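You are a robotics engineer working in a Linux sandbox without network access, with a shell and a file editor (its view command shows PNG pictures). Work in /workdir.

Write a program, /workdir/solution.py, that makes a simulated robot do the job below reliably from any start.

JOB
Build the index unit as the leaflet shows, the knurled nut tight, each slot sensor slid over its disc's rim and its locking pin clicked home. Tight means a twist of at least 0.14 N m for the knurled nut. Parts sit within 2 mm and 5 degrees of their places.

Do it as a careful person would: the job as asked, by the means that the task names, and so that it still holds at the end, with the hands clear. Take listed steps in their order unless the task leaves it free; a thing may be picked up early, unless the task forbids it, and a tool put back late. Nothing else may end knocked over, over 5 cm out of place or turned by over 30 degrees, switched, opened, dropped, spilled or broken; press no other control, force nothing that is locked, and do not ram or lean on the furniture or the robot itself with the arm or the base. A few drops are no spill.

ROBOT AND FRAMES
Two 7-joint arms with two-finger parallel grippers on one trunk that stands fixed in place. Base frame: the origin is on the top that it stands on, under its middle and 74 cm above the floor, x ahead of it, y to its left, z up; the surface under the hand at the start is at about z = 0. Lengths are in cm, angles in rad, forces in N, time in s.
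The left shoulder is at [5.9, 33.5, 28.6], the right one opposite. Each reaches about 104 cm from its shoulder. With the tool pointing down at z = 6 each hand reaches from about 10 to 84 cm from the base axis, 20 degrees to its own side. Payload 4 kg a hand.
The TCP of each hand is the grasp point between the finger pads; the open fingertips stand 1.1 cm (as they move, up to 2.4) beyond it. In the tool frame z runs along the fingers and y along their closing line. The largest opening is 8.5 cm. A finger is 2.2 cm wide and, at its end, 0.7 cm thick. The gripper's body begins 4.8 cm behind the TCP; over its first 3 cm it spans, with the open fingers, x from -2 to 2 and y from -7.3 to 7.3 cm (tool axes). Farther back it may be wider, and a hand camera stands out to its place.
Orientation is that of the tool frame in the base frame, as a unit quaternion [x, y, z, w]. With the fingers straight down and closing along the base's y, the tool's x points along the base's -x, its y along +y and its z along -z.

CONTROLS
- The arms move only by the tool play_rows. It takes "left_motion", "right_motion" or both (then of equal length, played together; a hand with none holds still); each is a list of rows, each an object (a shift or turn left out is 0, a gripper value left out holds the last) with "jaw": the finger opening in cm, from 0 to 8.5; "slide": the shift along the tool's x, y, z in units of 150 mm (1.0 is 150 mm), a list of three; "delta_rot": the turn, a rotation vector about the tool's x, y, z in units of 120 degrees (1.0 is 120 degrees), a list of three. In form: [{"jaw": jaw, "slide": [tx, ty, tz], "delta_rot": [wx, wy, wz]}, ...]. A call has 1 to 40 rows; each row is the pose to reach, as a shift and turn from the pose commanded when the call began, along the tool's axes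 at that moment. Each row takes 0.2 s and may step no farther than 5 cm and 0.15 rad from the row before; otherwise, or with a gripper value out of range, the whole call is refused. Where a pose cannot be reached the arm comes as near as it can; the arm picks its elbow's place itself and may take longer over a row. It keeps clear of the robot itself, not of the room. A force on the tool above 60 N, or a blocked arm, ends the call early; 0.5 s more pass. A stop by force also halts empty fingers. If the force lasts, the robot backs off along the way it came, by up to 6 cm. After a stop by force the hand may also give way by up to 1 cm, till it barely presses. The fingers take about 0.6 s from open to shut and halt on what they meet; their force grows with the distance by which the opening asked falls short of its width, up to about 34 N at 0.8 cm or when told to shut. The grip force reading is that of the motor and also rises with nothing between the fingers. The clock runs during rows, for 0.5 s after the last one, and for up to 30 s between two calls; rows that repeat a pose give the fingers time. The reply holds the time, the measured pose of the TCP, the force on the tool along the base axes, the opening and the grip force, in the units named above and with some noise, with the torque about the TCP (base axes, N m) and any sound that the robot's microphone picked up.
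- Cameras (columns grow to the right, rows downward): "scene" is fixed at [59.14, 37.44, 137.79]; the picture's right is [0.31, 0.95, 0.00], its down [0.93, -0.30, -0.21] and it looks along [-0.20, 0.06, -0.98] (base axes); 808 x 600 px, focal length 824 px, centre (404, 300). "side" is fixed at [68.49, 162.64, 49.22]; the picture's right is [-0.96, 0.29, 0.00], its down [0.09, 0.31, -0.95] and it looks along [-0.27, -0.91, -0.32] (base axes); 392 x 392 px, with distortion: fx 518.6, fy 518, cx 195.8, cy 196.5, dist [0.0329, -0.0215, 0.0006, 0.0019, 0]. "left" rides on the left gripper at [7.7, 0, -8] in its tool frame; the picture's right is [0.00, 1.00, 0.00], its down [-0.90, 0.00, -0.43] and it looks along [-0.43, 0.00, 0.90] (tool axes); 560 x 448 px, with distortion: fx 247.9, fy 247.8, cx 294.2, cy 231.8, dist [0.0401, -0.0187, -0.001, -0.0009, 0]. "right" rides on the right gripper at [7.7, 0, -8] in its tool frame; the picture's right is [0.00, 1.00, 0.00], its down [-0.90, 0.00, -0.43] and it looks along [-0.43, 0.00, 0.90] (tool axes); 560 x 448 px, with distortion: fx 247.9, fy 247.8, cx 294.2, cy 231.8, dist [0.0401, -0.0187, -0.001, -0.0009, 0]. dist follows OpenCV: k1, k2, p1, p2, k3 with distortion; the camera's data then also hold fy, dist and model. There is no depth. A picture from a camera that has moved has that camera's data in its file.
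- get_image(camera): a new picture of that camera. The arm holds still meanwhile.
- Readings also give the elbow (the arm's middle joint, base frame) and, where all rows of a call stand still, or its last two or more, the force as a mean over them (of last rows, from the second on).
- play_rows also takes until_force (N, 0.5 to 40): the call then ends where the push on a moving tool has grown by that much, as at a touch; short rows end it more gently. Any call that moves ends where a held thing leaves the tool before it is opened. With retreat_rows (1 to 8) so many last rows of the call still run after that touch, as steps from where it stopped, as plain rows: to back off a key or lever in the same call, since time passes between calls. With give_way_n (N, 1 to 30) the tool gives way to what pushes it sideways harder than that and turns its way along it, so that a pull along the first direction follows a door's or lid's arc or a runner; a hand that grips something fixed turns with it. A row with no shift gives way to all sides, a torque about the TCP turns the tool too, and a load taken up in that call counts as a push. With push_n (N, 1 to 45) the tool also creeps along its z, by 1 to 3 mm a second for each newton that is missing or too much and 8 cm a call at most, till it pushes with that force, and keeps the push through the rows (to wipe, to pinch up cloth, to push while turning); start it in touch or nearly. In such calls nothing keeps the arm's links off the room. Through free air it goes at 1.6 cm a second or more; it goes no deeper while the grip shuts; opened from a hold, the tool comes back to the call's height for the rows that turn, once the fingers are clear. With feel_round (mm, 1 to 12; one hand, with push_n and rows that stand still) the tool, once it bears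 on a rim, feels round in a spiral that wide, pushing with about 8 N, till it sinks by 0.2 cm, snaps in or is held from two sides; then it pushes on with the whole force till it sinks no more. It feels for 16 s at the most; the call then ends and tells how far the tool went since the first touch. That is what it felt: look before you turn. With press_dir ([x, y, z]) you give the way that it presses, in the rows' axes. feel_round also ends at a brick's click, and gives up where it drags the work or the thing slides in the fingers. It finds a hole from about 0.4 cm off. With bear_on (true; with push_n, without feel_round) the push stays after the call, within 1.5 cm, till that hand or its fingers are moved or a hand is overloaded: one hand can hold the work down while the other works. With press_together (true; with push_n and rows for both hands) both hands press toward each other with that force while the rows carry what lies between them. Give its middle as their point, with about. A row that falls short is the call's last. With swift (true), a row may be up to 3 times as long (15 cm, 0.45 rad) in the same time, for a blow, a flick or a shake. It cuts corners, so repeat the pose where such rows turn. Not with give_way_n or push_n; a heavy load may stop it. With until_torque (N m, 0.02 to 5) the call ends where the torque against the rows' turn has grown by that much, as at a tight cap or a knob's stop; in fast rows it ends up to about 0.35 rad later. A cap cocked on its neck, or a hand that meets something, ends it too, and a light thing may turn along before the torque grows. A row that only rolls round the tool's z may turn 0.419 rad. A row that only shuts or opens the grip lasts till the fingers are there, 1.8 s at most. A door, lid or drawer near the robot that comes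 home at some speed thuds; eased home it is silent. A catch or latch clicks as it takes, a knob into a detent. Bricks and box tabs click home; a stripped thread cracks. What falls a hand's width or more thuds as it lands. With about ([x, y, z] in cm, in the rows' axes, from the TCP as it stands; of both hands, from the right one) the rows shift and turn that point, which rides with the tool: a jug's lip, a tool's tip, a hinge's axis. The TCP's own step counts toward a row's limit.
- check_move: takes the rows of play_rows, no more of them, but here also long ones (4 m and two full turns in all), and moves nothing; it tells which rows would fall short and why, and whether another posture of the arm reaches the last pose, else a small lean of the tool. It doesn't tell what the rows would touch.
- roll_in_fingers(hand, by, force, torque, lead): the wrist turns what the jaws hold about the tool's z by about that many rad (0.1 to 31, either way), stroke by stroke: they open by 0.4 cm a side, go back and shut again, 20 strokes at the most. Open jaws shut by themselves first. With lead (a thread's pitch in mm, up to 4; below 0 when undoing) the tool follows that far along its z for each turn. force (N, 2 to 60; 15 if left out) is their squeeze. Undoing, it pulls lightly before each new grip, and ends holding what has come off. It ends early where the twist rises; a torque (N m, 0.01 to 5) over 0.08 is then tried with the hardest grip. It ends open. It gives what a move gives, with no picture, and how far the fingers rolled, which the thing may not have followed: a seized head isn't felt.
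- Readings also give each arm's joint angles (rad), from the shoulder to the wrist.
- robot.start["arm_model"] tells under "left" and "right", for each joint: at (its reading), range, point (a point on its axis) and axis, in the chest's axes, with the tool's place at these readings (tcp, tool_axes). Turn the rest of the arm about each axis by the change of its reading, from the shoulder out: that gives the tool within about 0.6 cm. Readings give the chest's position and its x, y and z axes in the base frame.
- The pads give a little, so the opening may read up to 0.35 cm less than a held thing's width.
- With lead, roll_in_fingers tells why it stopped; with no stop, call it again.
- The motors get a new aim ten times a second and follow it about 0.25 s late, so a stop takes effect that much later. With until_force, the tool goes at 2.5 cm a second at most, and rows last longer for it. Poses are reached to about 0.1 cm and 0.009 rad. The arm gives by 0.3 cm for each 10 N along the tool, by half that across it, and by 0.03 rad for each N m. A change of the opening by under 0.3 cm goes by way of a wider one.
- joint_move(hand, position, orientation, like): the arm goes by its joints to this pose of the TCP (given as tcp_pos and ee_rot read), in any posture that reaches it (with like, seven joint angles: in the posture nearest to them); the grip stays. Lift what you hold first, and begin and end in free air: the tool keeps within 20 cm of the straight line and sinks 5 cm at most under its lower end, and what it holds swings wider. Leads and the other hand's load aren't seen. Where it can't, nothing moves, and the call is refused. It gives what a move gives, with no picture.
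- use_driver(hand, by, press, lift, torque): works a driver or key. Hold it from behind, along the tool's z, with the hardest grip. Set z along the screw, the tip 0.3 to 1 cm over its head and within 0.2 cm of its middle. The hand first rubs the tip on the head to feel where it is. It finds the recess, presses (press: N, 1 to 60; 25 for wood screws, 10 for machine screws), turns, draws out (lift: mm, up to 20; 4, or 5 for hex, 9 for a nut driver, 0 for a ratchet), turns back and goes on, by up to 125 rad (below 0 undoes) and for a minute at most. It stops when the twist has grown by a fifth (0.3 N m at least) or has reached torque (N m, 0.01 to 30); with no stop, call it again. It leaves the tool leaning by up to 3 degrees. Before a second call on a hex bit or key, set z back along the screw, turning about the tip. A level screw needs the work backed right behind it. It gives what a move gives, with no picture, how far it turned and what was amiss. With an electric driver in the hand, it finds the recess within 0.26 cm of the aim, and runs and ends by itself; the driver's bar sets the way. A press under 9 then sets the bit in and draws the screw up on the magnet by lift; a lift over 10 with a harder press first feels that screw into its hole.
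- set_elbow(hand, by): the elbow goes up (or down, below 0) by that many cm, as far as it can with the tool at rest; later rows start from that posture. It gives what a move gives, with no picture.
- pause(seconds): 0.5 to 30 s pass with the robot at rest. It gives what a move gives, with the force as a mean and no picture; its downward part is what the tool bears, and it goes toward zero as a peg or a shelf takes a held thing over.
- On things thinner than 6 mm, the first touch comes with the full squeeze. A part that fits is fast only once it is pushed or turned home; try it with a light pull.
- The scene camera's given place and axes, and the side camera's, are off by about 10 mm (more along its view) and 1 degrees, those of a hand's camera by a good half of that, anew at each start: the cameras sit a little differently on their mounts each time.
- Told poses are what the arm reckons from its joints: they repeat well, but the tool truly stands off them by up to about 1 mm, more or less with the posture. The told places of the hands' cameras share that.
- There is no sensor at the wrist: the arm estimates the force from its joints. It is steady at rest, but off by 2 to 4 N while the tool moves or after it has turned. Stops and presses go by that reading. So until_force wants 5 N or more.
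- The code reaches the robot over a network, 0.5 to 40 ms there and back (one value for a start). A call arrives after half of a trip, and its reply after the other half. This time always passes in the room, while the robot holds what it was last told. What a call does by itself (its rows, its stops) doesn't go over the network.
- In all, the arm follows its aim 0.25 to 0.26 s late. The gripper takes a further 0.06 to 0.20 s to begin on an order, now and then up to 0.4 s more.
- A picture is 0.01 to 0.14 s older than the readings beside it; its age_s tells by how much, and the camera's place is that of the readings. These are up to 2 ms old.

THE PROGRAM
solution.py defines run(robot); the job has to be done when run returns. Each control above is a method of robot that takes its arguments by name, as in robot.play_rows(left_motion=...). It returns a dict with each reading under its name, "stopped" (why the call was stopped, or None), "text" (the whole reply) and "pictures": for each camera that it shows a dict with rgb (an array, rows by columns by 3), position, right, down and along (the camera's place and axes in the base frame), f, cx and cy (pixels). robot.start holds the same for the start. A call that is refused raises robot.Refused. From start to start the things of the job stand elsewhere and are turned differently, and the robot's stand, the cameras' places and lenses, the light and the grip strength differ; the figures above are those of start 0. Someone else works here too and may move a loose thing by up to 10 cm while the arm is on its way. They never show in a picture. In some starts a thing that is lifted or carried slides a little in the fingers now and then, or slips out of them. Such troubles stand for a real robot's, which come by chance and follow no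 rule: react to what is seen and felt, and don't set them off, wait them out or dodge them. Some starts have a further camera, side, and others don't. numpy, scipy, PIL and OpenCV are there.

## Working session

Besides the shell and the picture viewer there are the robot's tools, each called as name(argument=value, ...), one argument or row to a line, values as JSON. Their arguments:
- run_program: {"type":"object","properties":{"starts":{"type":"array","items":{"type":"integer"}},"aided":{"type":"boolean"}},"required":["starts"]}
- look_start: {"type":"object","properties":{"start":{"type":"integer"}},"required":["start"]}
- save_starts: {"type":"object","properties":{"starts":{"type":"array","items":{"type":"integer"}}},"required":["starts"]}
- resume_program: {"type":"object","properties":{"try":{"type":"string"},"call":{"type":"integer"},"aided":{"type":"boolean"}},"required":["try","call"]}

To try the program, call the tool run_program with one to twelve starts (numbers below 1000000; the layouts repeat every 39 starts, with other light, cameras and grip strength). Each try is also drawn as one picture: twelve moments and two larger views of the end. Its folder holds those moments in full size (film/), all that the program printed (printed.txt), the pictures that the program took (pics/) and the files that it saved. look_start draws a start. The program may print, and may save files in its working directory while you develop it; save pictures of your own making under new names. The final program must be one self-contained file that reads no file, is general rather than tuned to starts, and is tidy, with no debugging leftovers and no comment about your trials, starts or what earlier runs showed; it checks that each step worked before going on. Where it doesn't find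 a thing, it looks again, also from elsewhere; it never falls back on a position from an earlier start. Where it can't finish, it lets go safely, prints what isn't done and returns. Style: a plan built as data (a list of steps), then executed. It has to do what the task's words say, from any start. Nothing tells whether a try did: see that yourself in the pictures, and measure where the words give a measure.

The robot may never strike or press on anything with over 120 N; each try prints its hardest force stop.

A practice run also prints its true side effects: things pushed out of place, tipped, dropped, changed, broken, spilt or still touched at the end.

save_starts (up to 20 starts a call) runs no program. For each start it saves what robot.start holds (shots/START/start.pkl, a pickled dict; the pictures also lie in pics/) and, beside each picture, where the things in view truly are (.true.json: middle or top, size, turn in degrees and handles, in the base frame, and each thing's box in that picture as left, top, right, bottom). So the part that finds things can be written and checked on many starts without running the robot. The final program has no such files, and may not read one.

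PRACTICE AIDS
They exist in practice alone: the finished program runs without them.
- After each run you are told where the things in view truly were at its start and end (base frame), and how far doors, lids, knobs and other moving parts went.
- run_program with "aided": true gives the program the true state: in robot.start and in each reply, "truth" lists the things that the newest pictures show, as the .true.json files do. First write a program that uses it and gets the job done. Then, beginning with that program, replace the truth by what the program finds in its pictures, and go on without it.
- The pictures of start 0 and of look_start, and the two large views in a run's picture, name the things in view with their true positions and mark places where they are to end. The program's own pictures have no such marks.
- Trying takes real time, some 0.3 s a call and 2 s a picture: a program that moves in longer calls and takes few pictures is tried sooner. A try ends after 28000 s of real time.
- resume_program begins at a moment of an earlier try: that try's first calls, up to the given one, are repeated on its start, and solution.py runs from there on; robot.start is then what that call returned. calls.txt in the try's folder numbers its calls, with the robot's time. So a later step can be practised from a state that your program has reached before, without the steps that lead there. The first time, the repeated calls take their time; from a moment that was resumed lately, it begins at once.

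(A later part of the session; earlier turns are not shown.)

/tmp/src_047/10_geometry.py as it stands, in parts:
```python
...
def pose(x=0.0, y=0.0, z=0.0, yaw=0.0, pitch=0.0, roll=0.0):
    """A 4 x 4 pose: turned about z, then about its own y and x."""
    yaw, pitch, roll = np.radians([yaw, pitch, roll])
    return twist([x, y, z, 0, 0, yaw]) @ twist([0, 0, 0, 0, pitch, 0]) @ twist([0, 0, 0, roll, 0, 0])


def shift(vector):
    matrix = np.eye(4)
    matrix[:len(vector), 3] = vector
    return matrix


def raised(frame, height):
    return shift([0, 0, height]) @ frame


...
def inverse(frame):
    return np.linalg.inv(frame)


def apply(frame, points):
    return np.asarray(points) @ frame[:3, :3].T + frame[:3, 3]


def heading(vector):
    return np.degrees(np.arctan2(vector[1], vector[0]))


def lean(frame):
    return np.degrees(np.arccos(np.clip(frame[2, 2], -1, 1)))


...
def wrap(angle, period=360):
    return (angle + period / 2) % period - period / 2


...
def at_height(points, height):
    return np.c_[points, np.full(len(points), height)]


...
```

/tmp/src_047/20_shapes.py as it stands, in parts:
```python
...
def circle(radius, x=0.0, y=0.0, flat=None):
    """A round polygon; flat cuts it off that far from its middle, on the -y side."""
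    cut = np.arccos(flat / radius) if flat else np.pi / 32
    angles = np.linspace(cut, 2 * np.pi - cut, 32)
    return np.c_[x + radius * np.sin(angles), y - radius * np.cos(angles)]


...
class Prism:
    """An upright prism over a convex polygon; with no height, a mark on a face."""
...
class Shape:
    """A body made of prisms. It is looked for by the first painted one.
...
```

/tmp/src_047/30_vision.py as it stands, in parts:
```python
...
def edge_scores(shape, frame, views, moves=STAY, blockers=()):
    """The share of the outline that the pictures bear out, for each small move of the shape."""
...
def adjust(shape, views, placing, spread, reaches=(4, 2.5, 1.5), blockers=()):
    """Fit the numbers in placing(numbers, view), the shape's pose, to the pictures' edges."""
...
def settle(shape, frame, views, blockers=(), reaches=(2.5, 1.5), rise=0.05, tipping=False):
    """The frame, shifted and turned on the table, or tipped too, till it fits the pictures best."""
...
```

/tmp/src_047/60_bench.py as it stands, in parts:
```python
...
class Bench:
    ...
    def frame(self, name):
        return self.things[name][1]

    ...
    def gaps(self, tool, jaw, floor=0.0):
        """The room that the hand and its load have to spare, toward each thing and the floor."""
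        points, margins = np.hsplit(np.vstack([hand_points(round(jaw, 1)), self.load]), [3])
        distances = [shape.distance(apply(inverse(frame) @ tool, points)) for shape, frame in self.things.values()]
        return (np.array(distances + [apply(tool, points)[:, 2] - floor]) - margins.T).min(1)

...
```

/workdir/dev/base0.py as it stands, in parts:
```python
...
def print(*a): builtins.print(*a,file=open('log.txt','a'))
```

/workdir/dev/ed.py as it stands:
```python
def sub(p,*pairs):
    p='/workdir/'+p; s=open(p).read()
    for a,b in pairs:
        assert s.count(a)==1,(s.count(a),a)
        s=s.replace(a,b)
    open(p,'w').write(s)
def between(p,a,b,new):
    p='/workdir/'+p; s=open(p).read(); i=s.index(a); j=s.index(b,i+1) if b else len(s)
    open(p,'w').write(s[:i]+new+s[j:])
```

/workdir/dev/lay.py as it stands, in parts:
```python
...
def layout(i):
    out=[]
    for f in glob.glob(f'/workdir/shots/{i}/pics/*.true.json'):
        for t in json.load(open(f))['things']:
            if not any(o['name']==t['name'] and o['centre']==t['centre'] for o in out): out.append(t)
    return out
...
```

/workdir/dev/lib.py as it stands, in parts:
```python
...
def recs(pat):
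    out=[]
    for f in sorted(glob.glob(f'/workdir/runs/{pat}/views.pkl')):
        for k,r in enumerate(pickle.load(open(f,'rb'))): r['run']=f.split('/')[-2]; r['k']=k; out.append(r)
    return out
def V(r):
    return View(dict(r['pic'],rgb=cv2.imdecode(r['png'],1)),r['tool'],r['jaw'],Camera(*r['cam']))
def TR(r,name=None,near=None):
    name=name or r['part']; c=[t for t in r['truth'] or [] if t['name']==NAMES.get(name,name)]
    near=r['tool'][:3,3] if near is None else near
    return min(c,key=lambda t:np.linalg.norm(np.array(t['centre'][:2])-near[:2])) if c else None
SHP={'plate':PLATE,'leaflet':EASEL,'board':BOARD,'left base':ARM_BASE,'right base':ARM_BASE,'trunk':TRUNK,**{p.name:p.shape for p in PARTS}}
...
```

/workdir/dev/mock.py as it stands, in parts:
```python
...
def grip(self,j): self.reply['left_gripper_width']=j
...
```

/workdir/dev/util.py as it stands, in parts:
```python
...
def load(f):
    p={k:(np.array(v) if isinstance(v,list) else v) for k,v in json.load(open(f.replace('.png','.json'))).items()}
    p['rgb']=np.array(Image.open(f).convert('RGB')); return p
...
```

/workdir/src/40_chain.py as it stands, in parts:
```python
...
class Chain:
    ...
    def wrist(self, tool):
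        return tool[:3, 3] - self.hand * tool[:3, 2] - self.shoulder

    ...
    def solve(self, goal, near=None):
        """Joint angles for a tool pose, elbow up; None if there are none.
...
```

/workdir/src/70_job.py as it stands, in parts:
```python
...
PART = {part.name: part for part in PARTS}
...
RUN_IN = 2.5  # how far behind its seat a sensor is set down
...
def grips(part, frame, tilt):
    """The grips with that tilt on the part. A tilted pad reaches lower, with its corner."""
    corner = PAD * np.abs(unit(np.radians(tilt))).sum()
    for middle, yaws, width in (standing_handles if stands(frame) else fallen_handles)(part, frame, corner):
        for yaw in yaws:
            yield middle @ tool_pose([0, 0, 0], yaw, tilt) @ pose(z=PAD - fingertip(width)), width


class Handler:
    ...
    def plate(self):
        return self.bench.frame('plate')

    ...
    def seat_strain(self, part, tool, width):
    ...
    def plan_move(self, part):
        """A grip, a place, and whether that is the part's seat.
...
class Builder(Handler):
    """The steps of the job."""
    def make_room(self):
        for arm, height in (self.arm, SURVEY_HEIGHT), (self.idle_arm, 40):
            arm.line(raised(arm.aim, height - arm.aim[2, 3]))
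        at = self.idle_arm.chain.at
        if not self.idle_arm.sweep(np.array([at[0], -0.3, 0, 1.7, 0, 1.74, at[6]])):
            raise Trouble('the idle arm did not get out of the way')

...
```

View /tmp/a.png

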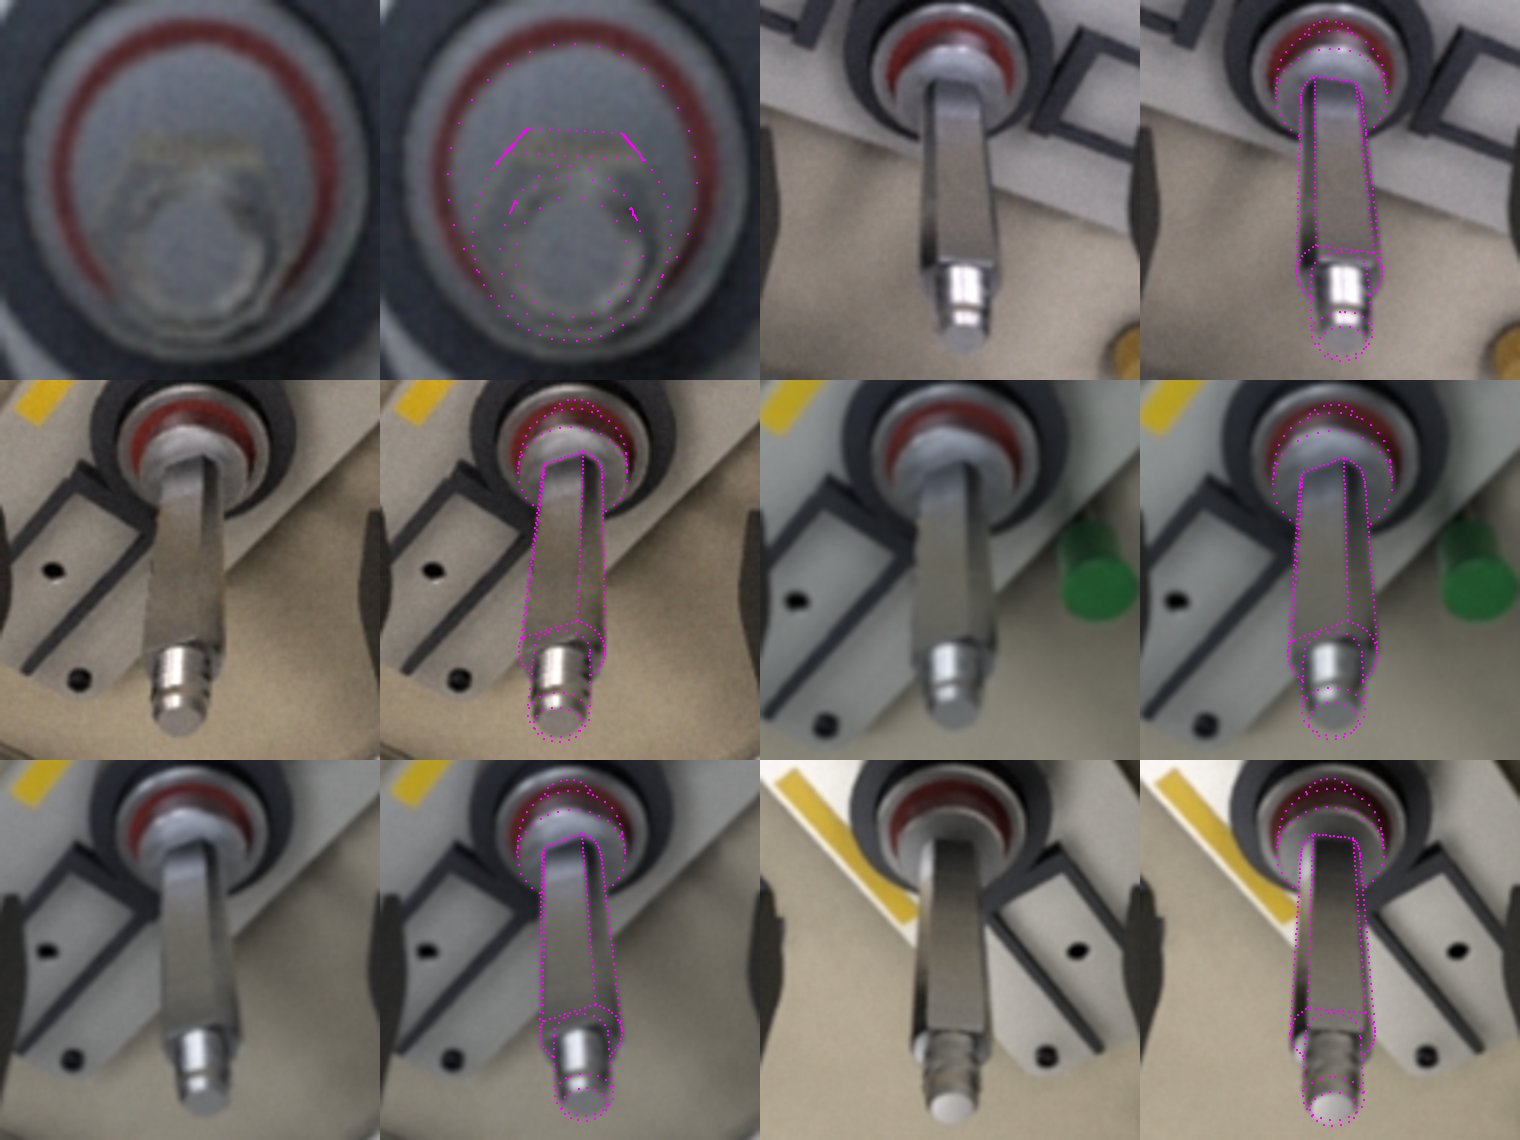

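```bash
cd /workdir && cat > dev/t29.py <<'E'
exec(open('/workdir/dev/lib.py').read())
S=[R for R in pickle.load(open('/tmp/flat.pkl','rb')) if R[0]['run']>'036']
def mk(c0=1.5,c1=2.3,top=7.0,flat=.44,r=.6,rt=.39,t1=8.05,re=.3,rc=1.1):
    return Shape(Prism(circle(rc), c0, c1, 'steel'), Prism(circle(0.6), 0, c0),
              Prism(circle(r, flat=flat), c1, top, detail=2), Prism(circle(rt), top, t1, 'steel'), Prism(circle(re), 8.2))
D=[]
for R in S[::2]:
    vs=[V(r) for r in R]; r=R[0]; seat=r['things']['plate']@PART['shaft'].seat
    D.append((vs,pose(*seat[:3,3],TR(r,'shaft')['yaw'])))
P=dict(c1=2.3,top=7.0,flat=.44,r=.6,rt=.39,t1=8.05,re=.3,rc=1.1)
def fit(sh,vs,F):
    pl=lambda n,v=None:F@pose(n[0],n[1],n[2],0,n[3],n[4])
    return pl(adjust(sh,vs,pl,[.3,.3,.03,2,2],(2.5,1.5)))
for it in range(2):
    sh=mk(**P); D=[(vs,fit(sh,vs,F)) for vs,F in D]
    print('lean',np.array([lean(F) for _,F in D]).round(1),np.mean([F[2,3] for _,F in D]))
    for k,st in dict(top=.05,c1=.04,flat=.015,r=.01,rt=.01,t1=.03,re=.015,rc=.02).items():
        vals=P[k]+st*np.arange(-4,8 if k=='top' else 5); sc=[]
        for x in vals:
            sh=mk(**{**P,k:x}); sc.append(np.mean([edge_scores(sh,F,vs)[0] for vs,F in D]))
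        P[k]=round(vals[np.argmax(sc)],3); print(k,P[k],round(max(sc),3),end='; ')
    print()
E
time python3 dev/t29.py
```

```text
lean [0.3 0.2 0.2 0.4 0.2 0.5 0.2 0.  0.  0.3 0.3 0.2 0.5 0.5 0.3 0.3 0.1 0.3 0.4 0.1] 1.8106899973222101
top 7.3 0.55; c1 2.34 0.553; flat 0.44 0.553; r 0.57 0.572; rt 0.38 0.574; t1 8.05 0.574; re 0.255 0.582; rc 1.1 0.582; 
lean [0.  0.1 0.3 0.2 0.1 0.2 0.2 0.2 0.1 0.2 0.2 0.1 0.2 0.1 0.1 0.1 0.1 0.1 0.2 0.3] 1.8120102777475595
top 7.3 0.593; c1 2.3 0.595; flat 0.425 0.598; r 0.57 0.598; rt 0.38 0.598; t1 8.05 0.598; re 0.255 0.598; rc 1.1 0.598; 
real	0m39.539s
user	0m38.737s
sys	0m1.034s
```

```bash
cd /workdir && cat > dev/t30.py <<'E'
exec(open('/workdir/dev/lib.py').read())
S=[R for R in pickle.load(open('/tmp/flat.pkl','rb')) if R[0]['run']>'036']
def mk(c0=1.5,c1=2.3,top=7.0,flat=.44,r=.6,rt=.39,t1=8.05,re=.3,rc=1.1,detail=2):
    return Shape(Prism(circle(rc), c0, c1, 'steel'), Prism(circle(0.6), 0, c0),
              Prism(circle(r, flat=flat), c1, top, detail=detail), Prism(circle(rt), top, t1, 'steel'), Prism(circle(re), 8.2))
new=dict(top=7.3,flat=.43,r=.575,rt=.38,re=.26)
VAR=dict(old=mk(),new=mk(**new),d4=mk(**new,detail=4),d1=mk(**new,detail=1))
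for name in sys.argv[1:]:
    sh=VAR[name]; E=[];M=[]
    for R in S:
        vs=[V(r) for r in R]; r=R[0]; seat=r['things']['plate']@PART['shaft'].seat
        F=settle(sh,seat,vs,rise=.3); F=pose(*F[:3,3],TR(r,'shaft')['yaw'])
        sc=gaussian_filter1d([edge_scores(sh,F@pose(yaw=y),vs)[0] for y in range(0,360,2)],1.5,mode='wrap'); a=wrap(np.arange(0,360,2))
        E.append(a[sc.argmax()]); M.append(sc[abs(a)<12].max()-sc[abs(a)>25].max())
    print(name,np.array(E).astype(int),'\n margins',np.sort(np.array(M)*1000).astype(int))
E
(python3 dev/t30.py old d4 > /tmp/o1 & python3 dev/t30.py new d1 > /tmp/o2; wait; cat /tmp/o1 /tmp/o2)
```

```text
old [   0    0    0   -4    0    0    0   -2    2   -2   -2    0   -4    4    2    0    0    0   -4    0    0    6    0    0    0   -2   -2    0    2    0   -2    0    0    0    0    0   -2    0 -180
   -4] 
 margins [-7  6  6  6  9  9  9  9 18 19 21 23 24 24 27 29 30 32 33 33 35 35 36 37 37 38 38 39 40 41 45 45 46 48 49 52 53 55 55 63]
d4 [ 0  0  0 -4 -2 -2  2 -2  0 -2  0  0 -4  2  0  0  0  0 -2  0  2  2 -2 -2  0 -2  0  0  4  0 -2 -2  0  0 -2  0  0  0 -2 -2] 
 margins [23 23 26 28 28 31 33 35 36 37 40 40 44 45 45 46 46 46 46 46 46 48 48 48 49 50 50 52 52 55 55 57 57 57 58 58 61 65 68 75]
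new [ 0 -2  0 -4 -4 -2  2 -2  0 -2  0  0 -6  2  0  0  0  0 -4  0  2  2 -2 -2  0 -2  0  0  4  0 -2 -2  0  0 -2  0  0  0 -2 -4] 
 margins [14 18 18 19 20 20 20 24 25 27 30 30 33 35 35 36 37 37 39 40 40 40 42 42 43 43 44 45 45 46 47 47 47 49 50 51 54 58 61 64]
d1 [ 2 -2  0 -4 -4 -2  2 -2  0 -2 -2  0 -4  2  0  0  0  0 -4  0  0  2 -2  0  0  0  0  0  2  0 -2 -2  0  0 -2  0  0  0 -2 -4] 
 margins [ 7  8 10 12 15 15 15 16 17 19 22 22 23 24 29 29 29 31 32 33 33 34 34 34 35 37 38 38 40 40 41 42 43 44 45 45 46 47 48 57]
```

```bash
cd /workdir && grep -n -E 'STEP fit short|SHORT|OUT ' runs/050_start17/log.txt | cut -c1-330 | head -14; awk '/STEP fit short/{f=1} f' runs/050_start17/log.txt | grep -v -E 'sightings|view ' | sed -n '1,50p' | sed 's/  */ /g' | cut -c1-170
```

```text
49:  sightings SHORT_SENSOR 0.59 [3.34 9.13 0.02] y87.3 l0.0 | 0.11 [ 3.99 11.77 -0.01] y174.8 l0.0 (8s)
158:  OUT a move was refused: it found no way there; nothing moved
163:  OUT a move was refused: it found no way there; nothing moved
522:STEP fit short sensor call 442 real 1562
530:  sightings SHORT_SENSOR 0.63 [3.37 9.09 0.01] y86.3 l0.0 | 0.07 [ 4.45 10.72  0.  ] y114.3 l0.0 (1s)
537:  OUT the arm fell short of a pose
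538:  SHORT [('left hand out of reach, approached as far as the arm can', 'row 4 (row 4: joint 1, 7 at its end (1 is at the shoulder); short by 0.7 cm and 0.0 rad)')] [ 3.07 -0.04  1.4   2.32  0.05  0.83  3.07]
546:  OUT the arm fell short of a pose
547:  SHORT [('left hand out of reach, approached as far as the arm can', 'row 7 (row 7: joint 1, 7 at its end (1 is at the shoulder); short by 0.5 cm and 0.0 rad)')] [ 3.08 -0.04  1.41  2.32  0.06  0.83  3.07]
555:  OUT the arm fell short of a pose
556:  SHORT [('left hand out of reach, approached as far as the arm can', 'row 17 (row 17: joint 1, 7 at its end (1 is at the shoulder); short by 2.0 cm and 0.0 rad)')] [ 3.07 -0.04  1.4   2.32  0.06  0.83  3.06]
583:  sightings SHORT_SENSOR 0.69 [31.13 40.95 -0.01] y15.4 l0.0 | 0.17 [33.65 41.59  0.  ] y-159.7 l0.0 (1s)
588:  sightings SHORT_SENSOR 0.71 [31.15 40.96  0.01] y15.1 l0.0 | 0.20 [33.67 41.64  0.02] y-165.3 l0.0 (1s)
602:STEP fit short sensor call 502 real 1881
STEP fit short sensor call 442 real 1562
 . 443 1018.5 swing [ 8.05 15.38 13.75] y84 t12 err [-0.04 0.05 0.04] F [0.1, -0.2, -0.9] 0.07 w 6.05 TRUE [3.4, 10.1, 2.8] y87.0 t0 z0.0 
 . 445 1045.5 rows [ 8.05 15.38 25. ] y84 t12 err [-0.01 0.1 0.06] F [-0.4, -1.3, 0.2] 0.06 w 6.05 TRUE [3.4, 10.1, 2.8] y87.0 t0 z0.0 
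 . 446 1051.0 swing [-2.5 18.27 33. ] y-210 t0 err [-0.05 -0.01 -0.02] F [0.5, 2.2, 1.9] 0.05 w 6.05 TRUE [3.4, 10.1, 2.8] y87.0 t0 z0.0 
 . 447 1055.5 swing [-1.89 16.49 16. ] y84 t12 err [ 0. -0. 0.01] F [0.7, 0.5, -0.4] 0.14 w 6.05 TRUE [3.4, 10.1, 2.8] y87.0 t0 z0.0 
 . 448 1056.4 rows [-1.89 16.49 13.75] y84 t12 err [0.05 0.09 0.04] F [-2.0, 0.8, -0.7] 0.16 w 6.05 TRUE [3.4, 10.1, 2.8] y87.0 t0 z0.0 
 examine short sensor 0.63 [3.37 9.09 0.01] y86.3 l0.0 (67s)
 search short sensor [3.37 9.09 0.01] y86.3 l0.0 TRUE [3.4, 10.1, 2.8] y87.0 t0 z0.0 (67s)
 plan_move [3.36 8.94 6.61] y-94 t0 -> [30.97 40.96 6.6 ] y-165 t0 RELAY (1s)
 . 450 1060.1 rows {'jaw': 3.4} [-1.89 16.49 13.75] y84 t12 err [-0.03 0.01 -0.04] F [-0.6, 0.4, 0.8] 0.17 w 3.46 TRUE [3.4, 10.1, 2.8] y87.0 t0 z0.0 
 . 451 1068.5 rows [-1.89 16.49 25. ] y84 t12 err [-0.05 -0. 0.1 ] F [-1.4, -0.6, -0.8] -0.02 w 3.46 TRUE [3.4, 10.1, 2.8] y87.0 t0 z0.0 
 . 452 1077.8 swing [ 3.36 8.94 25. ] y-94 t0 err [-0. 0.04 0.05] F [-1.2, -0.5, -9.1] 0.15 w 3.46 TRUE [3.4, 10.1, 2.8] y87.0 t0 z0.0 
 OUT the arm fell short of a pose
 SHORT [('left hand out of reach, approached as far as the arm can', 'row 4 (row 4: joint 1, 7 at its end (1 is at the shoulder); short by 0.7 cm and 0.0 rad)')] [ 3.07 -
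 . 453 1079.3 rows [ 3.36 8.94 10.66] y-94 t0 err [0.02 0.13 7.88] F [-3.2, -2.8, -5.9] 0.21 w 3.46 TRUE [3.4, 10.1, 2.8] y87.0 t0 z0.0 
 . 454 1088.5 rows [ 3.38 9.07 24. ] y-94 t0 err [-0.02 -0.02 0.08] F [-1.6, 0.2, -8.6] 0.01 w 3.46 TRUE [3.4, 10.1, 2.8] y87.0 t0 z0.0 
 . 455 1091.0 swing [ 3.04 9.68 25.38] y-52 t3 err [ 0.02 0.04 -0.04] F [-1.0, 0.0, -5.3] 0.22 w 3.46 TRUE [3.4, 10.1, 2.8] y87.0 t0 z0.0 
 . 456 1093.4 swing [ 2.01 10.34 24. ] y-10 t0 err [-0.01 0.04 -0.02] F [-2.0, 0.5, -4.8] 0.16 w 3.46 TRUE [3.4, 10.1, 2.8] y87.0 t0 z0.0 
 . 457 1094.4 rows [ 2.01 10.34 21. ] y-10 t0 err [-0.03 -0.01 -0.04] F [-1.8, 1.1, -4.1] 0.15 w 3.46 TRUE [3.4, 10.1, 2.8] y87.0 t0 z0.0 
 . 458 1096.1 rows [ 2.01 10.34 31. ] y-10 t0 err [0.02 0.05 0.09] F [-1.3, 0.7, -4.9] 0.18 w 3.46 TRUE [3.4, 10.1, 2.8] y87.0 t0 z0.0 
 . 459 1100.3 swing [ 3.36 8.94 31. ] y-94 t0 err [-0.05 -0.01 0. ] F [-0.6, -1.4, -6.8] 0.33 w 3.46 TRUE [3.4, 10.1, 2.8] y87.0 t0 z0.0 
 OUT the arm fell short of a pose
 SHORT [('left hand out of reach, approached as far as the arm can', 'row 7 (row 7: joint 1, 7 at its end (1 is at the shoulder); short by 0.5 cm and 0.0 rad)')] [ 3.08 -
 . 460 1102.4 rows [ 3.36 8.94 10.66] y-94 t0 err [0.02 0.12 7.85] F [-1.9, -2.0, -6.6] 0.22 w 3.46 TRUE [3.4, 10.1, 2.8] y87.0 t0 z0.0 
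 . 461 1110.7 rows [ 3.38 9.06 24. ] y-94 t0 err [-0.04 0. 0.05] F [-0.8, -0.3, -7.8] 0.05 w 3.46 TRUE [3.4, 10.1, 2.8] y87.0 t0 z0.0 
 . 462 1113.1 swing [ 3.04 9.67 25.37] y-52 t3 err [-0.01 0.01 -0.02] F [0.1, 0.5, -6.7] 0.15 w 3.46 TRUE [3.4, 10.1, 2.8] y87.0 t0 z0.0 
 . 463 1115.5 swing [ 2.01 10.34 24. ] y-10 t0 err [-0.02 0. -0.01] F [-0.8, 0.2, -3.3] 0.31 w 3.46 TRUE [3.4, 10.1, 2.8] y87.0 t0 z0.0 
 . 464 1116.5 rows [ 2.01 10.34 21. ] y-10 t0 err [ 0.04 0.05 -0.05] F [-2.7, 0.3, -3.5] 0.07 w 3.46 TRUE [3.4, 10.1, 2.8] y87.0 t0 z0.0 
 . 465 1120.0 rows [ 2.01 10.34 49. ] y-10 t0 err [ 0.04 0.02 -0.02] F [-1.7, 0.3, -3.2] 0.15 w 3.46 TRUE [3.4, 10.1, 2.8] y87.0 t0 z0.0 
 . 466 1124.2 swing [ 3.36 8.94 49. ] y-94 t0 err [ 0.03 0.01 -0.03] F [-0.9, -0.5, -8.8] 0.23 w 3.46 TRUE [3.4, 10.1, 2.8] y87.0 t0 z0.0 
 OUT the arm fell short of a pose
 SHORT [('left hand out of reach, approached as far as the arm can', 'row 17 (row 17: joint 1, 7 at its end (1 is at the shoulder); short by 2.0 cm and 0.0 rad)')] [ 3.07
 . 467 1128.3 rows [ 3.36 8.94 10.66] y-94 t0 err [0.01 0.17 7.8 ] F [-1.8, -0.1, -7.7] 0.06 w 3.46 TRUE [3.4, 10.1, 2.8] y87.0 t0 z0.0 
 . 468 1140.1 swing [-1.25 10.37 19.86] y-62 t-0 err [0. 0.04 0.01] F [-3.0, 0.3, -7.6] 0.13 w 3.46 TRUE [3.4, 10.1, 2.8] y87.0 t0 z0.0 
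 . 469 1142.9 swing [-5.5 13.07 21. ] y-30 t0 err [-0.01 -0.04 0.01] F [-1.3, 0.2, -5.5] 0.21 w 3.46 TRUE [3.4, 10.1, 2.8] y87.0 t0 z0.0 
 . 470 1145.4 swing [ 0.09 10.77 17.43] y-62 t1 err [-0.03 0.02 -0.01] F [-1.8, -1.1, -3.8] 0.25 w 3.46 TRUE [3.4, 10.1, 2.8] y87.0 t0 z0.0 
 . 471 1147.8 swing [ 3.36 8.94 16. ] y-94 t0 err [ 0.06 -0. -0.01] F [-1.6, -0.7, -7.4] 0.16 w 3.46 TRUE [3.4, 10.1, 2.8] y87.0 t0 z0.0 
 . 472 1149.0 rows [ 3.36 8.94 10.66] y-94 t0 err [-0.02 0.03 -0.04] F [-2.3, 1.2, -6.7] 0.18 w 3.46 TRUE [3.4, 10.1, 2.8] y87.0 t0 z0.0 
 . 474 1151.5 rows {'until_force': 10} [3.37 8.95 6.58] y-93 t0 err [-0.01 0. -0.03] F [1.3, -1.7, 0.6] -0.03 w 3.46 TRUE [3.4, 10.1, 2.8] y87.0 t0 z0.0 
 . 475 1152.7 rows {'jaw': 0.0} [3.37 8.95 6.58] y-93 t0 err [-0.01 0. -0.02] F [2.6, -1.5, 0.6] -0.06 w 1.98 TRUE [3.4, 10.1, 2.9] y87.0 t0 z0.0 
 . 476 1181.7 rows [ 3.37 8.95 21. ] y-93 t0 err [-0.01 0.04 -0.05] F [0.9, -1.8, -2.1] -0.18 w 1.98 TRUE [3.4, 10.1, 17.2] y87.0 t0 z14.4 
 . 477 1186.3 swing [25.79 18.18 20.17] y55 t1 err [ 0.03 0.01 -0.03] F [1.3, -0.9, 4.7] 0.03 w 1.98 TRUE [25.1, 17.4, 16.4] y-125.0 t2 z13.5 
 . 478 1191.1 swing [30.97 40.95 21. ] y-165 t-0 err [0.02 0.01 0. ] F [0.7, -0.6, 7.4] -0.02 w 1.98 TRUE [32.1, 41.3, 17.3] y15.0 t0 z14.4 
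 . 479 1193.0 rows [30.97 40.95 8.08] y-165 t-0 err [-0.04 -0.02 0.02] F [2.5, 2.5, 9.3] 0.0 w 1.98 TRUE [32.0, 41.2, 4.4] y15.0 t0 z1.5 
 held_pose [-0.05 -0. -0.04] -0.6 was [31.05 40.99 1.52] y14.9 l0.2 TRUE [32.0, 41.2, 4.4] y15.0 t0 z1.5 (0s)
 . 481 1194.1 rows [30.96 40.95 7.13] y-165 t-1 err [ 0. -0.04 0.02] F [1.7, 1.7, 6.8] -0.03 w 1.98 TRUE [32.1, 41.2, 3.4] y15.0 t1 z0.6 
 . 482 1195.9 rows {'until_force': 6} [30.96 40.95 6.03] y-165 t-1 err [-0.1 -0.02 0.55] F [0.2, 0.7, 1.3] 0.03 w 1.98 stopped in row 6 (left hand): the force TRUE [32.0,
 lower gap 0.05 (3s)
 . 483 1196.7 rows [30.86 40.93 6.58] y-165 t-1 err [ 0.02 0. -0. ] F [0.3, 0.9, 0.5] 0.02 w 1.98 TRUE [32.0, 41.2, 2.9] y15.0 t1 z0.0 
 . 484 1197.6 rows {'jaw': 3.0} [30.86 40.93 6.58] y-165 t-1 err [ 0.09 -0.01 0.01] F [0.0, -1.5, 0.9] -0.05 w 3.01 TRUE [32.1, 41.2, 2.8] y15.0 t0 z0.0 
```

```bash
cd /workdir && awk '/STEP fit short/{f=1} f' runs/050_start17/log.txt | grep -v -E 'sightings|view ' | sed -n '51,80p' | sed 's/  */ /g; s/err \[[^]]*\] F \[[^]]*\]//' | cut -c1-150;  awk '/STEP fit short/{f=1} f' runs/050_start17/log.txt | grep -E 'plan_move|STEP|TROUBLE' | head -14 | cut -c1-120; grep -E 'calibrate' runs/050_start17/log.txt | tail -1; cat dev/mock.py
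```

```text
 . 485 1199.1 rows [30.86 40.93 10.7 ] y-165 t-1  -0.11 w 3.01 TRUE [32.1, 41.2, 2.8] y15.0 t0 z0.0 
 move False TRUE [32.1, 41.2, 2.8] y15.0 t0 z0.0 (255s)
 . 486 1205.3 swing [33.11 47.85 12.09] y-252 t0  0.03 w 3.01 TRUE [32.1, 41.2, 2.8] y15.0 t0 z0.0 
 . 488 1206.9 swing [23.58 44.81 12.09] y-252 t0  -0.16 w 3.01 TRUE [32.1, 41.2, 2.8] y15.0 t0 z0.0 
 . 490 1218.9 swing [29.12 34.15 12.09] y-72 t0  -0.1 w 3.01 TRUE [32.1, 41.2, 2.8] y15.0 t0 z0.0 
 . 492 1220.5 swing [38.64 37.19 12.09] y-72 t0  -0.17 w 3.01 TRUE [32.1, 41.2, 2.8] y15.0 t0 z0.0 
 examine short sensor 0.71 [31.15 40.96 0.01] y15.1 l0.0 (22s)
 search short sensor [31.15 40.96 0.01] y15.1 l0.0 TRUE [32.1, 41.2, 2.8] y15.0 t0 z0.0 (22s)
 plan_move [32.57 41.34 5.88] y-165 t45 -> [25.3 22.48 7.08] y45 t45 (2s)
 . 494 1224.6 rows {'jaw': 3.4} [38.64 37.19 12.09] y-72 t0  -0.01 w 3.39 TRUE [32.1, 41.2, 2.8] y15.0 t0 z0.0 
 . 495 1230.5 swing [32.57 41.34 10.66] y-165 t45  -0.21 w 3.39 TRUE [32.1, 41.2, 2.8] y15.0 t0 z0.0 
 . 497 1233.2 rows {'until_force': 10} [32.57 41.33 5.9 ] y-165 t45  0.04 w 3.39 TRUE [32.1, 41.2, 2.8] y15.0 t0 z0.0 
 . 498 1234.4 rows {'jaw': 0.0} [32.57 41.33 5.9 ] y-165 t45  -0.05 w 1.98 TRUE [32.1, 41.2, 2.9] y15.0 t0 z0.0 
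 . 499 1246.4 rows {'until_force': 7} [32.57 41.33 5.89] y-165 t45  -0.03 w 1.98 TRUE [32.1, 41.2, 2.9] y15.0 t0 z0.0 
 . 500 1247.1 rows [32.53 41.34 5.91] y-165 t45  -0.01 w 1.98 TRUE [32.1, 41.2, 2.9] y15.0 t0 z0.0 
 . 501 1248.1 rows {'jaw': 3.0} [32.53 41.34 5.91] y-165 t45  0.03 w 3.01 TRUE [32.1, 41.2, 2.8] y15.0 t0 z0.0 
 . 502 1249.6 rows [32.53 41.34 10.67] y-165 t45  0.17 w 3.01 TRUE [32.1, 41.2, 2.8] y15.0 t0 z0.0 
 TROUBLE there is no free way
STEP fit short sensor call 502 real 1881
 . 503 1255.6 swing [33.15 47.8 12.11] y-252 t0  0.07 w 3.01 TRUE [32.1, 41.2, 2.8] y15.0 t0 z0.0 
 . 505 1257.2 swing [23.62 44.78 12.11] y-252 t0  0.06 w 3.01 TRUE [32.1, 41.2, 2.8] y15.0 t0 z0.0 
 . 507 1260.1 swing [36.31 45.88 12.11] y78 t0  0.06 w 3.01 TRUE [32.1, 41.2, 2.8] y15.0 t0 z0.0 
 . 509 1261.7 swing [26.54 48.03 12.11] y78 t0  -0.14 w 3.01 TRUE [32.1, 41.2, 2.8] y15.0 t0 z0.0 
 examine short sensor 0.68 [31.15 40.98 -0.03] y14.9 l0.0 (16s)
 search short sensor [31.15 40.98 -0.03] y14.9 l0.0 TRUE [32.1, 41.2, 2.8] y15.0 t0 z0.0 (16s)
 plan_move [32.58 41.36 5.84] y15 t-45 -> [25.3 22.48 7.08] y-135 t-45 (2s)
 . 511 1266.0 rows {'jaw': 3.4} [26.54 48.03 12.11] y78 t0  -0.14 w 3.39 TRUE [32.1, 41.2, 2.8] y15.0 t0 z0.0 
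 . 512 1281.8 swing [32.58 41.36 10.62] y15 t-45  -0.08 w 3.39 TRUE [32.1, 41.2, 2.8] y15.0 t0 z0.0 
 . 514 1284.7 rows {'until_force': 10} [32.57 41.36 5.83] y15 t-45  0.12 w 3.39 TRUE [32.1, 41.2, 2.8] y15.0 t0 z0.0 
 . 515 1285.6 rows {'jaw': 0.0} [32.57 41.36 5.83] y15 t-45  -0.04 w 1.98 TRUE [32.1, 41.2, 2.8] y15.0 t0 z0.0 
STEP fit short sensor call 442 real 1562
  plan_move [3.36 8.94 6.61] y-94 t0 -> [30.97 40.96  6.6 ] y-165 t0 RELAY (1s)
  plan_move [32.57 41.34  5.88] y-165 t45 -> [25.3  22.48  7.08] y45 t45  (2s)
  TROUBLE there is no free way
STEP fit short sensor call 502 real 1881
  plan_move [32.58 41.36  5.84] y15 t-45 -> [25.3  22.48  7.08] y-135 t-45  (2s)
  TROUBLE there is no free way
STEP fit short sensor call 519 real 1945
  plan_move [32.02 41.17  5.78] y-165 t0 -> [36.23 45.47  5.8 ] y-165 t0 RELAY (9s)
  plan_move [35.86 45.37  5.79] y-165 t0 -> [31.65 41.14  5.8 ] y-165 t0 RELAY (11s)
  plan_move [31.99 41.21  5.8 ] y-165 t0 -> [36.23 45.47  5.8 ] y-165 t0 RELAY (9s)
  plan_move [36.27 45.49  5.78] y-165 t0 -> [31.98 41.23  5.8 ] y-165 t0 RELAY (12s)
  plan_move [32.07 41.2   5.78] y-164 t0 -> [36.23 45.47  5.8 ] y-165 t0 RELAY (8s)
  TROUBLE no grip takes the short sensor to its place
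  calibrate 16 [-1.02  0.07  0.59 -0.32 -0.13 -0.06] [1.17 1.21 1.23] [28.98 26.15  0.  ] y-135.0 l0.0 (4s)
from lib import *
import lib
class R:
    Refused=KeyError
    def __init__(s,i): s.start=pickle.load(open(f'/workdir/shots/{i}/start.pkl','rb')); s.n=0
    def play_rows(s): pass
    joint_move=play_rows
def call(self,control,goal,**k):
    self.aim=goal; self.robot.n+=1; self.reply=dict(self.reply); self.top=max(getattr(self,'top',0),goal[2,3])
    self.q=np.array(k['like']) if 'like' in k else self.chain.solve(goal,getattr(self,'q',None)); return True
Arm.call=call; Arm.view=lambda *a:None
def grip(self,j): self.reply['left_gripper_width']=j
Arm.grip=grip
def joints(s):
    q=s.chain.solve(s.aim,getattr(s,'q',None)); return s.chain.solve(s.aim) if q is None else q
Arm.joints=joints
def tl(F): return int(round(np.degrees(np.arcsin(-F[2,0]))))
def world(i,quick=False):
    b=Builder(R(i)); B=b.bench; L=layout(i); g=lambda n:[t for t in L if t['name']==n]
    b.make_room(); quick or B.survey()
    bd=g('shaft board')[0]; P=pose(36,33.2,0,-135) if i in(26,35) else pose(bd['centre'][0]+10.9,bd['centre'][1]+18,0,-135)
    lf=(g('index unit leaflet')+[dict(centre=[62,26],yaw=-135)])[0]
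    B.things.update(plate=(PLATE,P),leaflet=(EASEL,pose(*lf['centre'][:2],0,lf['yaw'])@pose(0,-9.65,.4,roll=60)))
    if i==35: B.things['leaflet']=EASEL,pose(49.19,22.93,.4,-141.4,roll=60)
    n=quick or len([B.view_from(t) for t in [B.vantage(P[:3,3],*l) for l in CALIBRATION] if B.can_stand(t)])
    B.things['board']=BOARD,true_frame(bd)@pose(-.4)
    for p in PARTS:
        ts=g(NAMES.get(p.name,p.name))
        if len(ts)<=(p.name=='second pin'): continue
        t=ts[p.name=='second pin']; F=true_frame(t)
        if t['tilt']>45: F=pose(*t['centre'][:2],0,t['yaw']+90)@pose(-1.8,0,.66,pitch=88)
        B.things[p.name]=p.shape,F
    return b,n
def one(b,p,moves=True):
    B=b.bench; o=''
    for rep in range(4):
        F=B.frame(p.name); b.arm.top=0
        if moves: B.views_over(apply(F,p.shape.middle),14+p.shape.height/2)
        try: (g,w,op),pl,d=b.plan_move(p)
        except Trouble: raise Trouble(o+'NOGRIP')
        hold=inverse(g)@F; o+="n"*int(op-w<1)+f"{tl(g)}"+('' if stands(F) else f'>{tl(pl@inverse(hold))}')+('' if p.kind!='sensor' else 'x%.0f'%(10*(inverse(F)@g@pose(z=fingertip(w)-PAD))[0,3]))+('' if d else f'R{lean(pl):.0f}z{p.shape.heights(pl).min():.1f},'.replace('R0z0.0','R').replace('R0z-0.0','R'))
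        up=lambda T,F:raised(T,apply(F,p.shape.points)[:,2].max()+5-T[2,3])
        if moves:
            b.arm.grip(op); B.travel(up(g,F)); b.arm.line(g); b.arm.grip(w); del B.things[p.name]; b.hold=hold; b.arm.top=0
            b.carry(p,raised(pl@pose(RUN_IN*(d and p.kind=='sensor')),p.entry*d)); o+=f'^{b.arm.top:.0f}'*bool(b.arm.top>34)
            b.arm.grip(w+1); b.arm.line(up(pl@inverse(hold),pl))
        if 1<lean(pl)<76 and abs(lean(pl)-lean(F))>2: pl=pose(*pl[:2,3],0,heading(pl[:,0]))
        B.things[p.name]=p.shape,raised(pl,-.75*(p.kind=='nut')) if d else p.shape.grounded(pl)
        if d: return o
    raise Trouble(o+'LOOP')
if __name__=='__main__':
  for i in map(int,sys.argv[1:]):
    t0=time.time(); b,n=world(i); out=[]
    for p in PARTS:
        if p.name not in b.bench.things: out.append('?'); b.bench.things[p.name]=p.shape,b.plate()@p.seat; continue
        if p.name=='pulley': b.flat=(i*77)%360
        try: out.append(one(b,p))
        except Trouble as e: out.append(f'[{p.name}:{e}]'); b.bench.load=b.bench.load[:0]; b.bench.things[p.name]=p.shape,b.plate()@p.seat; b.arm.line(tool_pose([40,45,30],180)); b.arm.q=None
    print(i,f'c{n}',*out,f'{time.time()-t0:.0f}s',flush=True)
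```

View /workdir/runs/050_start17/film.png

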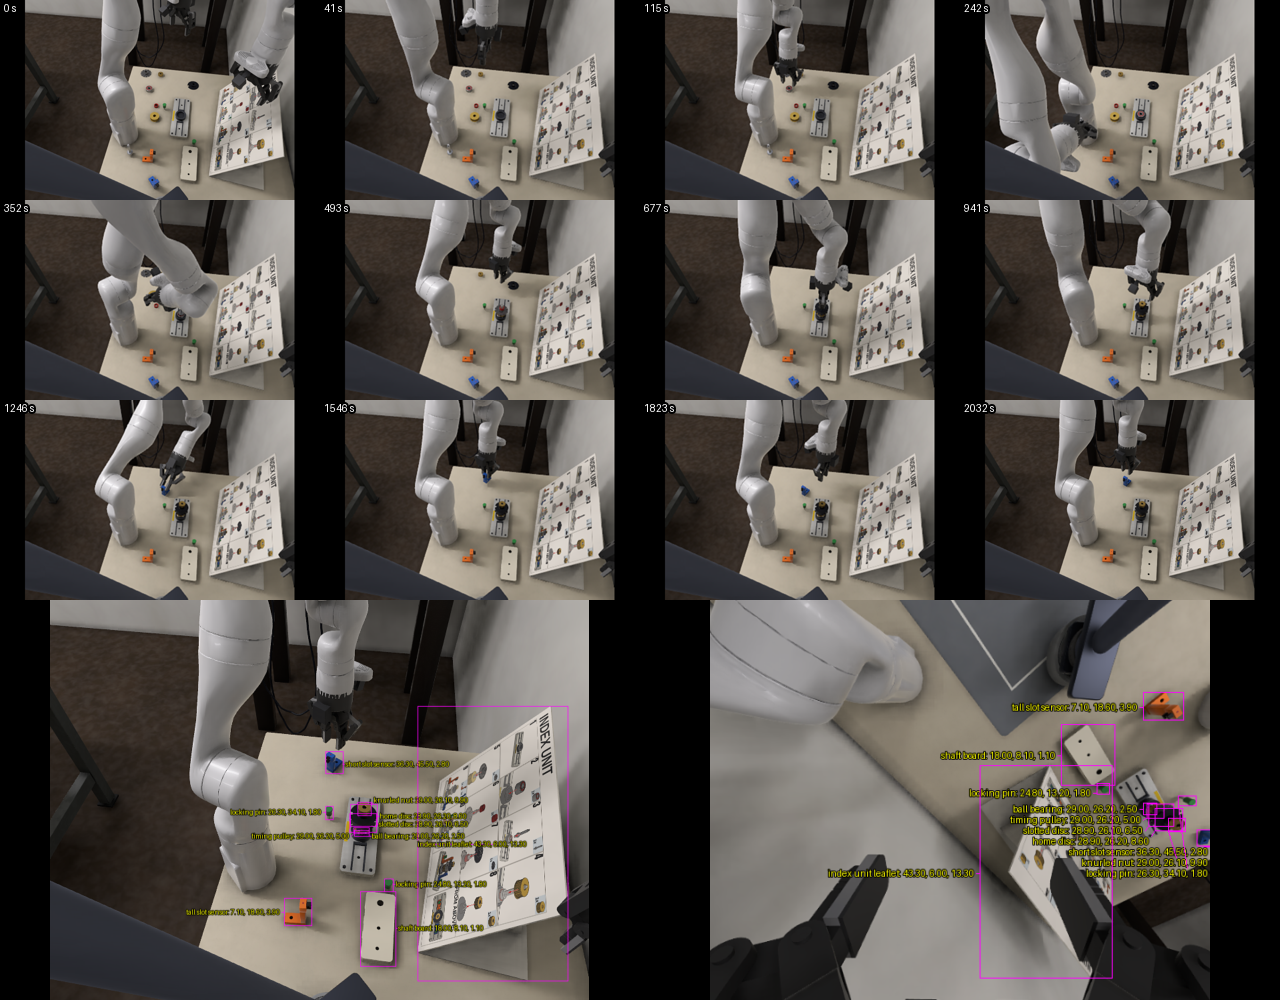

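```bash
cd /workdir && python3 - <<'E'
exec(open('dev/ed.py').read())
between('src/25_things.py','SHAFT = ','PULLEY = ','''SHAFT = Shape(Prism(circle(1.1), 1.5, 2.3, 'steel'), Prism(circle(0.6), 0, 1.5),
              Prism(circle(0.575, flat=0.43), 2.3, 7.3, detail=3), Prism(circle(0.38), 7.3, 8.05, 'steel'),
              Prism(circle(0.26), 8.2), falls=[pose(pitch=96)])
''')
E
cat > dev/m6.py <<'E'
from mock import *
r=[r for r in recs('050_start17') if r['n']<=496][-1]
b=Builder(R(17)); Bn=b.bench; b.make_room(); Bn.things={k:(SHP[k],F) for k,F in r['things'].items()}
for k,(s,F) in Bn.things.items(): print(k,F[:3,3].round(1),round(heading(F[:,0])),end='; ')
print(Bn.chain.hand,Bn.chain.upper,Bn.chain.fore,Bn.chain.low,Bn.chain.high)
p=PART['short sensor']; F=Bn.frame(p.name); (g,w,op),pl,d=b.plan_move(p); b.arm.aim=g; b.arm.q=None; b.arm.grip(w); del Bn.things[p.name]; b.hold=inverse(g)@F
Bn.load=at_height(apply(b.hold,p.shape.points),0.1); goal=raised(pl@pose(RUN_IN),1.8)@inverse(b.hold)
names=list(Bn.things)+['floor']
for h in range(0,40,3):
    T=raised(goal,h); gp=Bn.gaps(T,2); print(h,T[2,3].round(1),Bn.chain.solve(T),names[gp.argmin()],gp.min().round(2))
E
cd dev && python3 m6.py
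```

```text
left base [ 6. 33.  0.] 0; right base [  6. -33.   0.] 0; trunk [0. 0. 0.] 0; plate [29.  26.2  0. ] -135; leaflet [37.4 13.6  0.5] -141; board [21.1 11.3  0. ] -135; tall sensor [ 7.9 18.   0. ] 140; first pin [26.2 34.1  0. ] 0; second pin [24.8 13.2 -0. ] -1; bearing [29.  26.2  1.7] -45; shaft [29.  26.2  1.8] 120; pulley [29.  26.2  4.1] 107; slotted disc [29.  26.2  5.9] 107; spacer [29.  26.2  7. ] -60; home disc [29.  26.2  8. ] 107; nut [29.  26.2  9.2] -135; short sensor [31.1 41.   0. ] 15; 30.95000807754337 42.08627923682493 31.443423795763724 [-2.954 -2.099 -2.954  0.075 -2.954 -1.992 -2.754] [2.954 2.099 2.954 2.491 2.954 1.992 2.754]
0 8.9 [1.782 0.672 0.391 2.427 0.62  0.679 0.344] trunk 0.01
3 11.9 [1.711 0.551 0.29  2.411 0.642 0.824 0.341] trunk 0.01
6 14.9 [1.645 0.442 0.197 2.387 0.638 0.961 0.368] trunk 0.01
9 17.9 [1.592 0.345 0.124 2.353 0.622 1.088 0.414] trunk 0.01
12 20.9 [1.552 0.259 0.071 2.312 0.601 1.205 0.473] trunk 0.01
15 23.9 [1.525 0.183 0.037 2.264 0.585 1.314 0.534] trunk 0.01
18 26.9 [1.508 0.118 0.016 2.209 0.574 1.418 0.597] trunk 0.01
21 29.9 [1.498 0.062 0.006 2.149 0.568 1.516 0.658] trunk 0.01
24 32.9 [1.494 0.016 0.002 2.084 0.568 1.61  0.717] trunk 0.01
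27 35.9 [ 1.495 -0.021  0.002  2.013  0.573  1.701  0.775] trunk 0.01
30 38.9 [ 1.499 -0.049  0.006  1.937  0.583  1.788  0.833] trunk 0.01
33 41.9 [ 1.505 -0.069  0.012  1.856  0.598  1.872  0.89 ] trunk 0.01
36 44.9 [ 1.47  -0.08  -0.021  1.77   0.618  1.951  0.953] trunk 0.01
39 47.9 [ 0.972 -0.084 -0.461  1.668  0.63   1.992  1.067] trunk 0.01
```

```bash
cd /workdir && grep -A40 'STEP fit short' runs/047_start7/log.txt | grep plan_move; grep calibrate runs/047_start7/log.txt | tail -1; cat >> dev/m6.py <<'E'
Bn.load=Bn.load[:0]; seat=b.plate()@p.seat
for tilt in range(-46,47,2):
    o=[]
    for k,(T,w) in enumerate(grips(p,seat,tilt)):
        s=b.seat_strain(p,T,w)
        if np.isfinite(s):
            Bh=shift(RUN_IN*seat[:3,0])@T
            gp=np.minimum(Bn.gaps(T,3),Bn.gaps(Bh,2)); o.append(f'{k}:{s:.1f} {names[gp.argmin()][:6]}{gp.min():.2f} r{np.linalg.norm(Bn.chain.wrist(Bh)):.1f}')
    if o: print('T',tilt,*o,sep=' | ')
E
cd dev && python3 m6.py | grep '^T'; python3 - <<'E'
from lay import layout
for i in range(39):
    bd=[t for t in layout(i) if t['name']=='shaft board'][0]; print(i,round(bd['centre'][0]+10.9),round(bd['centre'][1]+18),end='; ')
E
```

```text
  plan_move [-0.4  25.03  6.64] y-241 t45 -> [25.82 22.99  7.88] y45 t45  (0s)
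  calibrate 16 [ 0.01 -0.18 -1.34 -0.29 -0.14 -0.33] [0.98 0.99 1.03] [29.   26.17  0.  ] y-135.0 l0.0 (10s)
T | -46 | 4:3.9 trunk0.21 r27.6
T | -44 | 0:3.8 trunk0.30 r27.6 | 2:3.2 trunk0.05 r27.8
T | -20 | 3:6.4 nut0.07 r27.2
T | -18 | 3:5.5 home d0.19 r26.7
T | -16 | 3:4.7 home d0.26 r26.2
T | -14 | 1:6.2 home d0.04 r26.0 | 3:3.9 home d0.33 r25.8
T | 14 | 0:5.9 home d0.04 r26.0 | 2:3.7 home d0.33 r25.8
T | 16 | 2:4.4 home d0.26 r26.2
T | 18 | 2:5.2 home d0.19 r26.7
T | 20 | 2:6.1 nut0.07 r27.2
T | 44 | 1:3.4 trunk0.30 r27.6 | 3:2.8 trunk0.05 r27.8
T | 46 | 5:3.6 trunk0.21 r27.6
0 47 44; 1 43 40; 2 43 40; 3 43 40; 4 43 40; 5 43 40; 6 50 47; 7 29 26; 8 36 33; 9 50 47; 10 36 33; 11 43 40; 12 43 40; 13 36 33; 14 43 40; 15 43 40; 16 47 44; 17 29 26; 18 43 40; 19 36 33; 20 50 47; 21 43 40; 22 43 40; 23 43 40; 24 43 40; 25 43 40; 26 30 32; 27 43 40; 28 50 47; 29 36 33; 30 43 40; 31 50 47; 32 43 40; 33 36 33; 34 50 47; 35 37 31; 36 43 40; 37 36 33; 38 43 40; 
```

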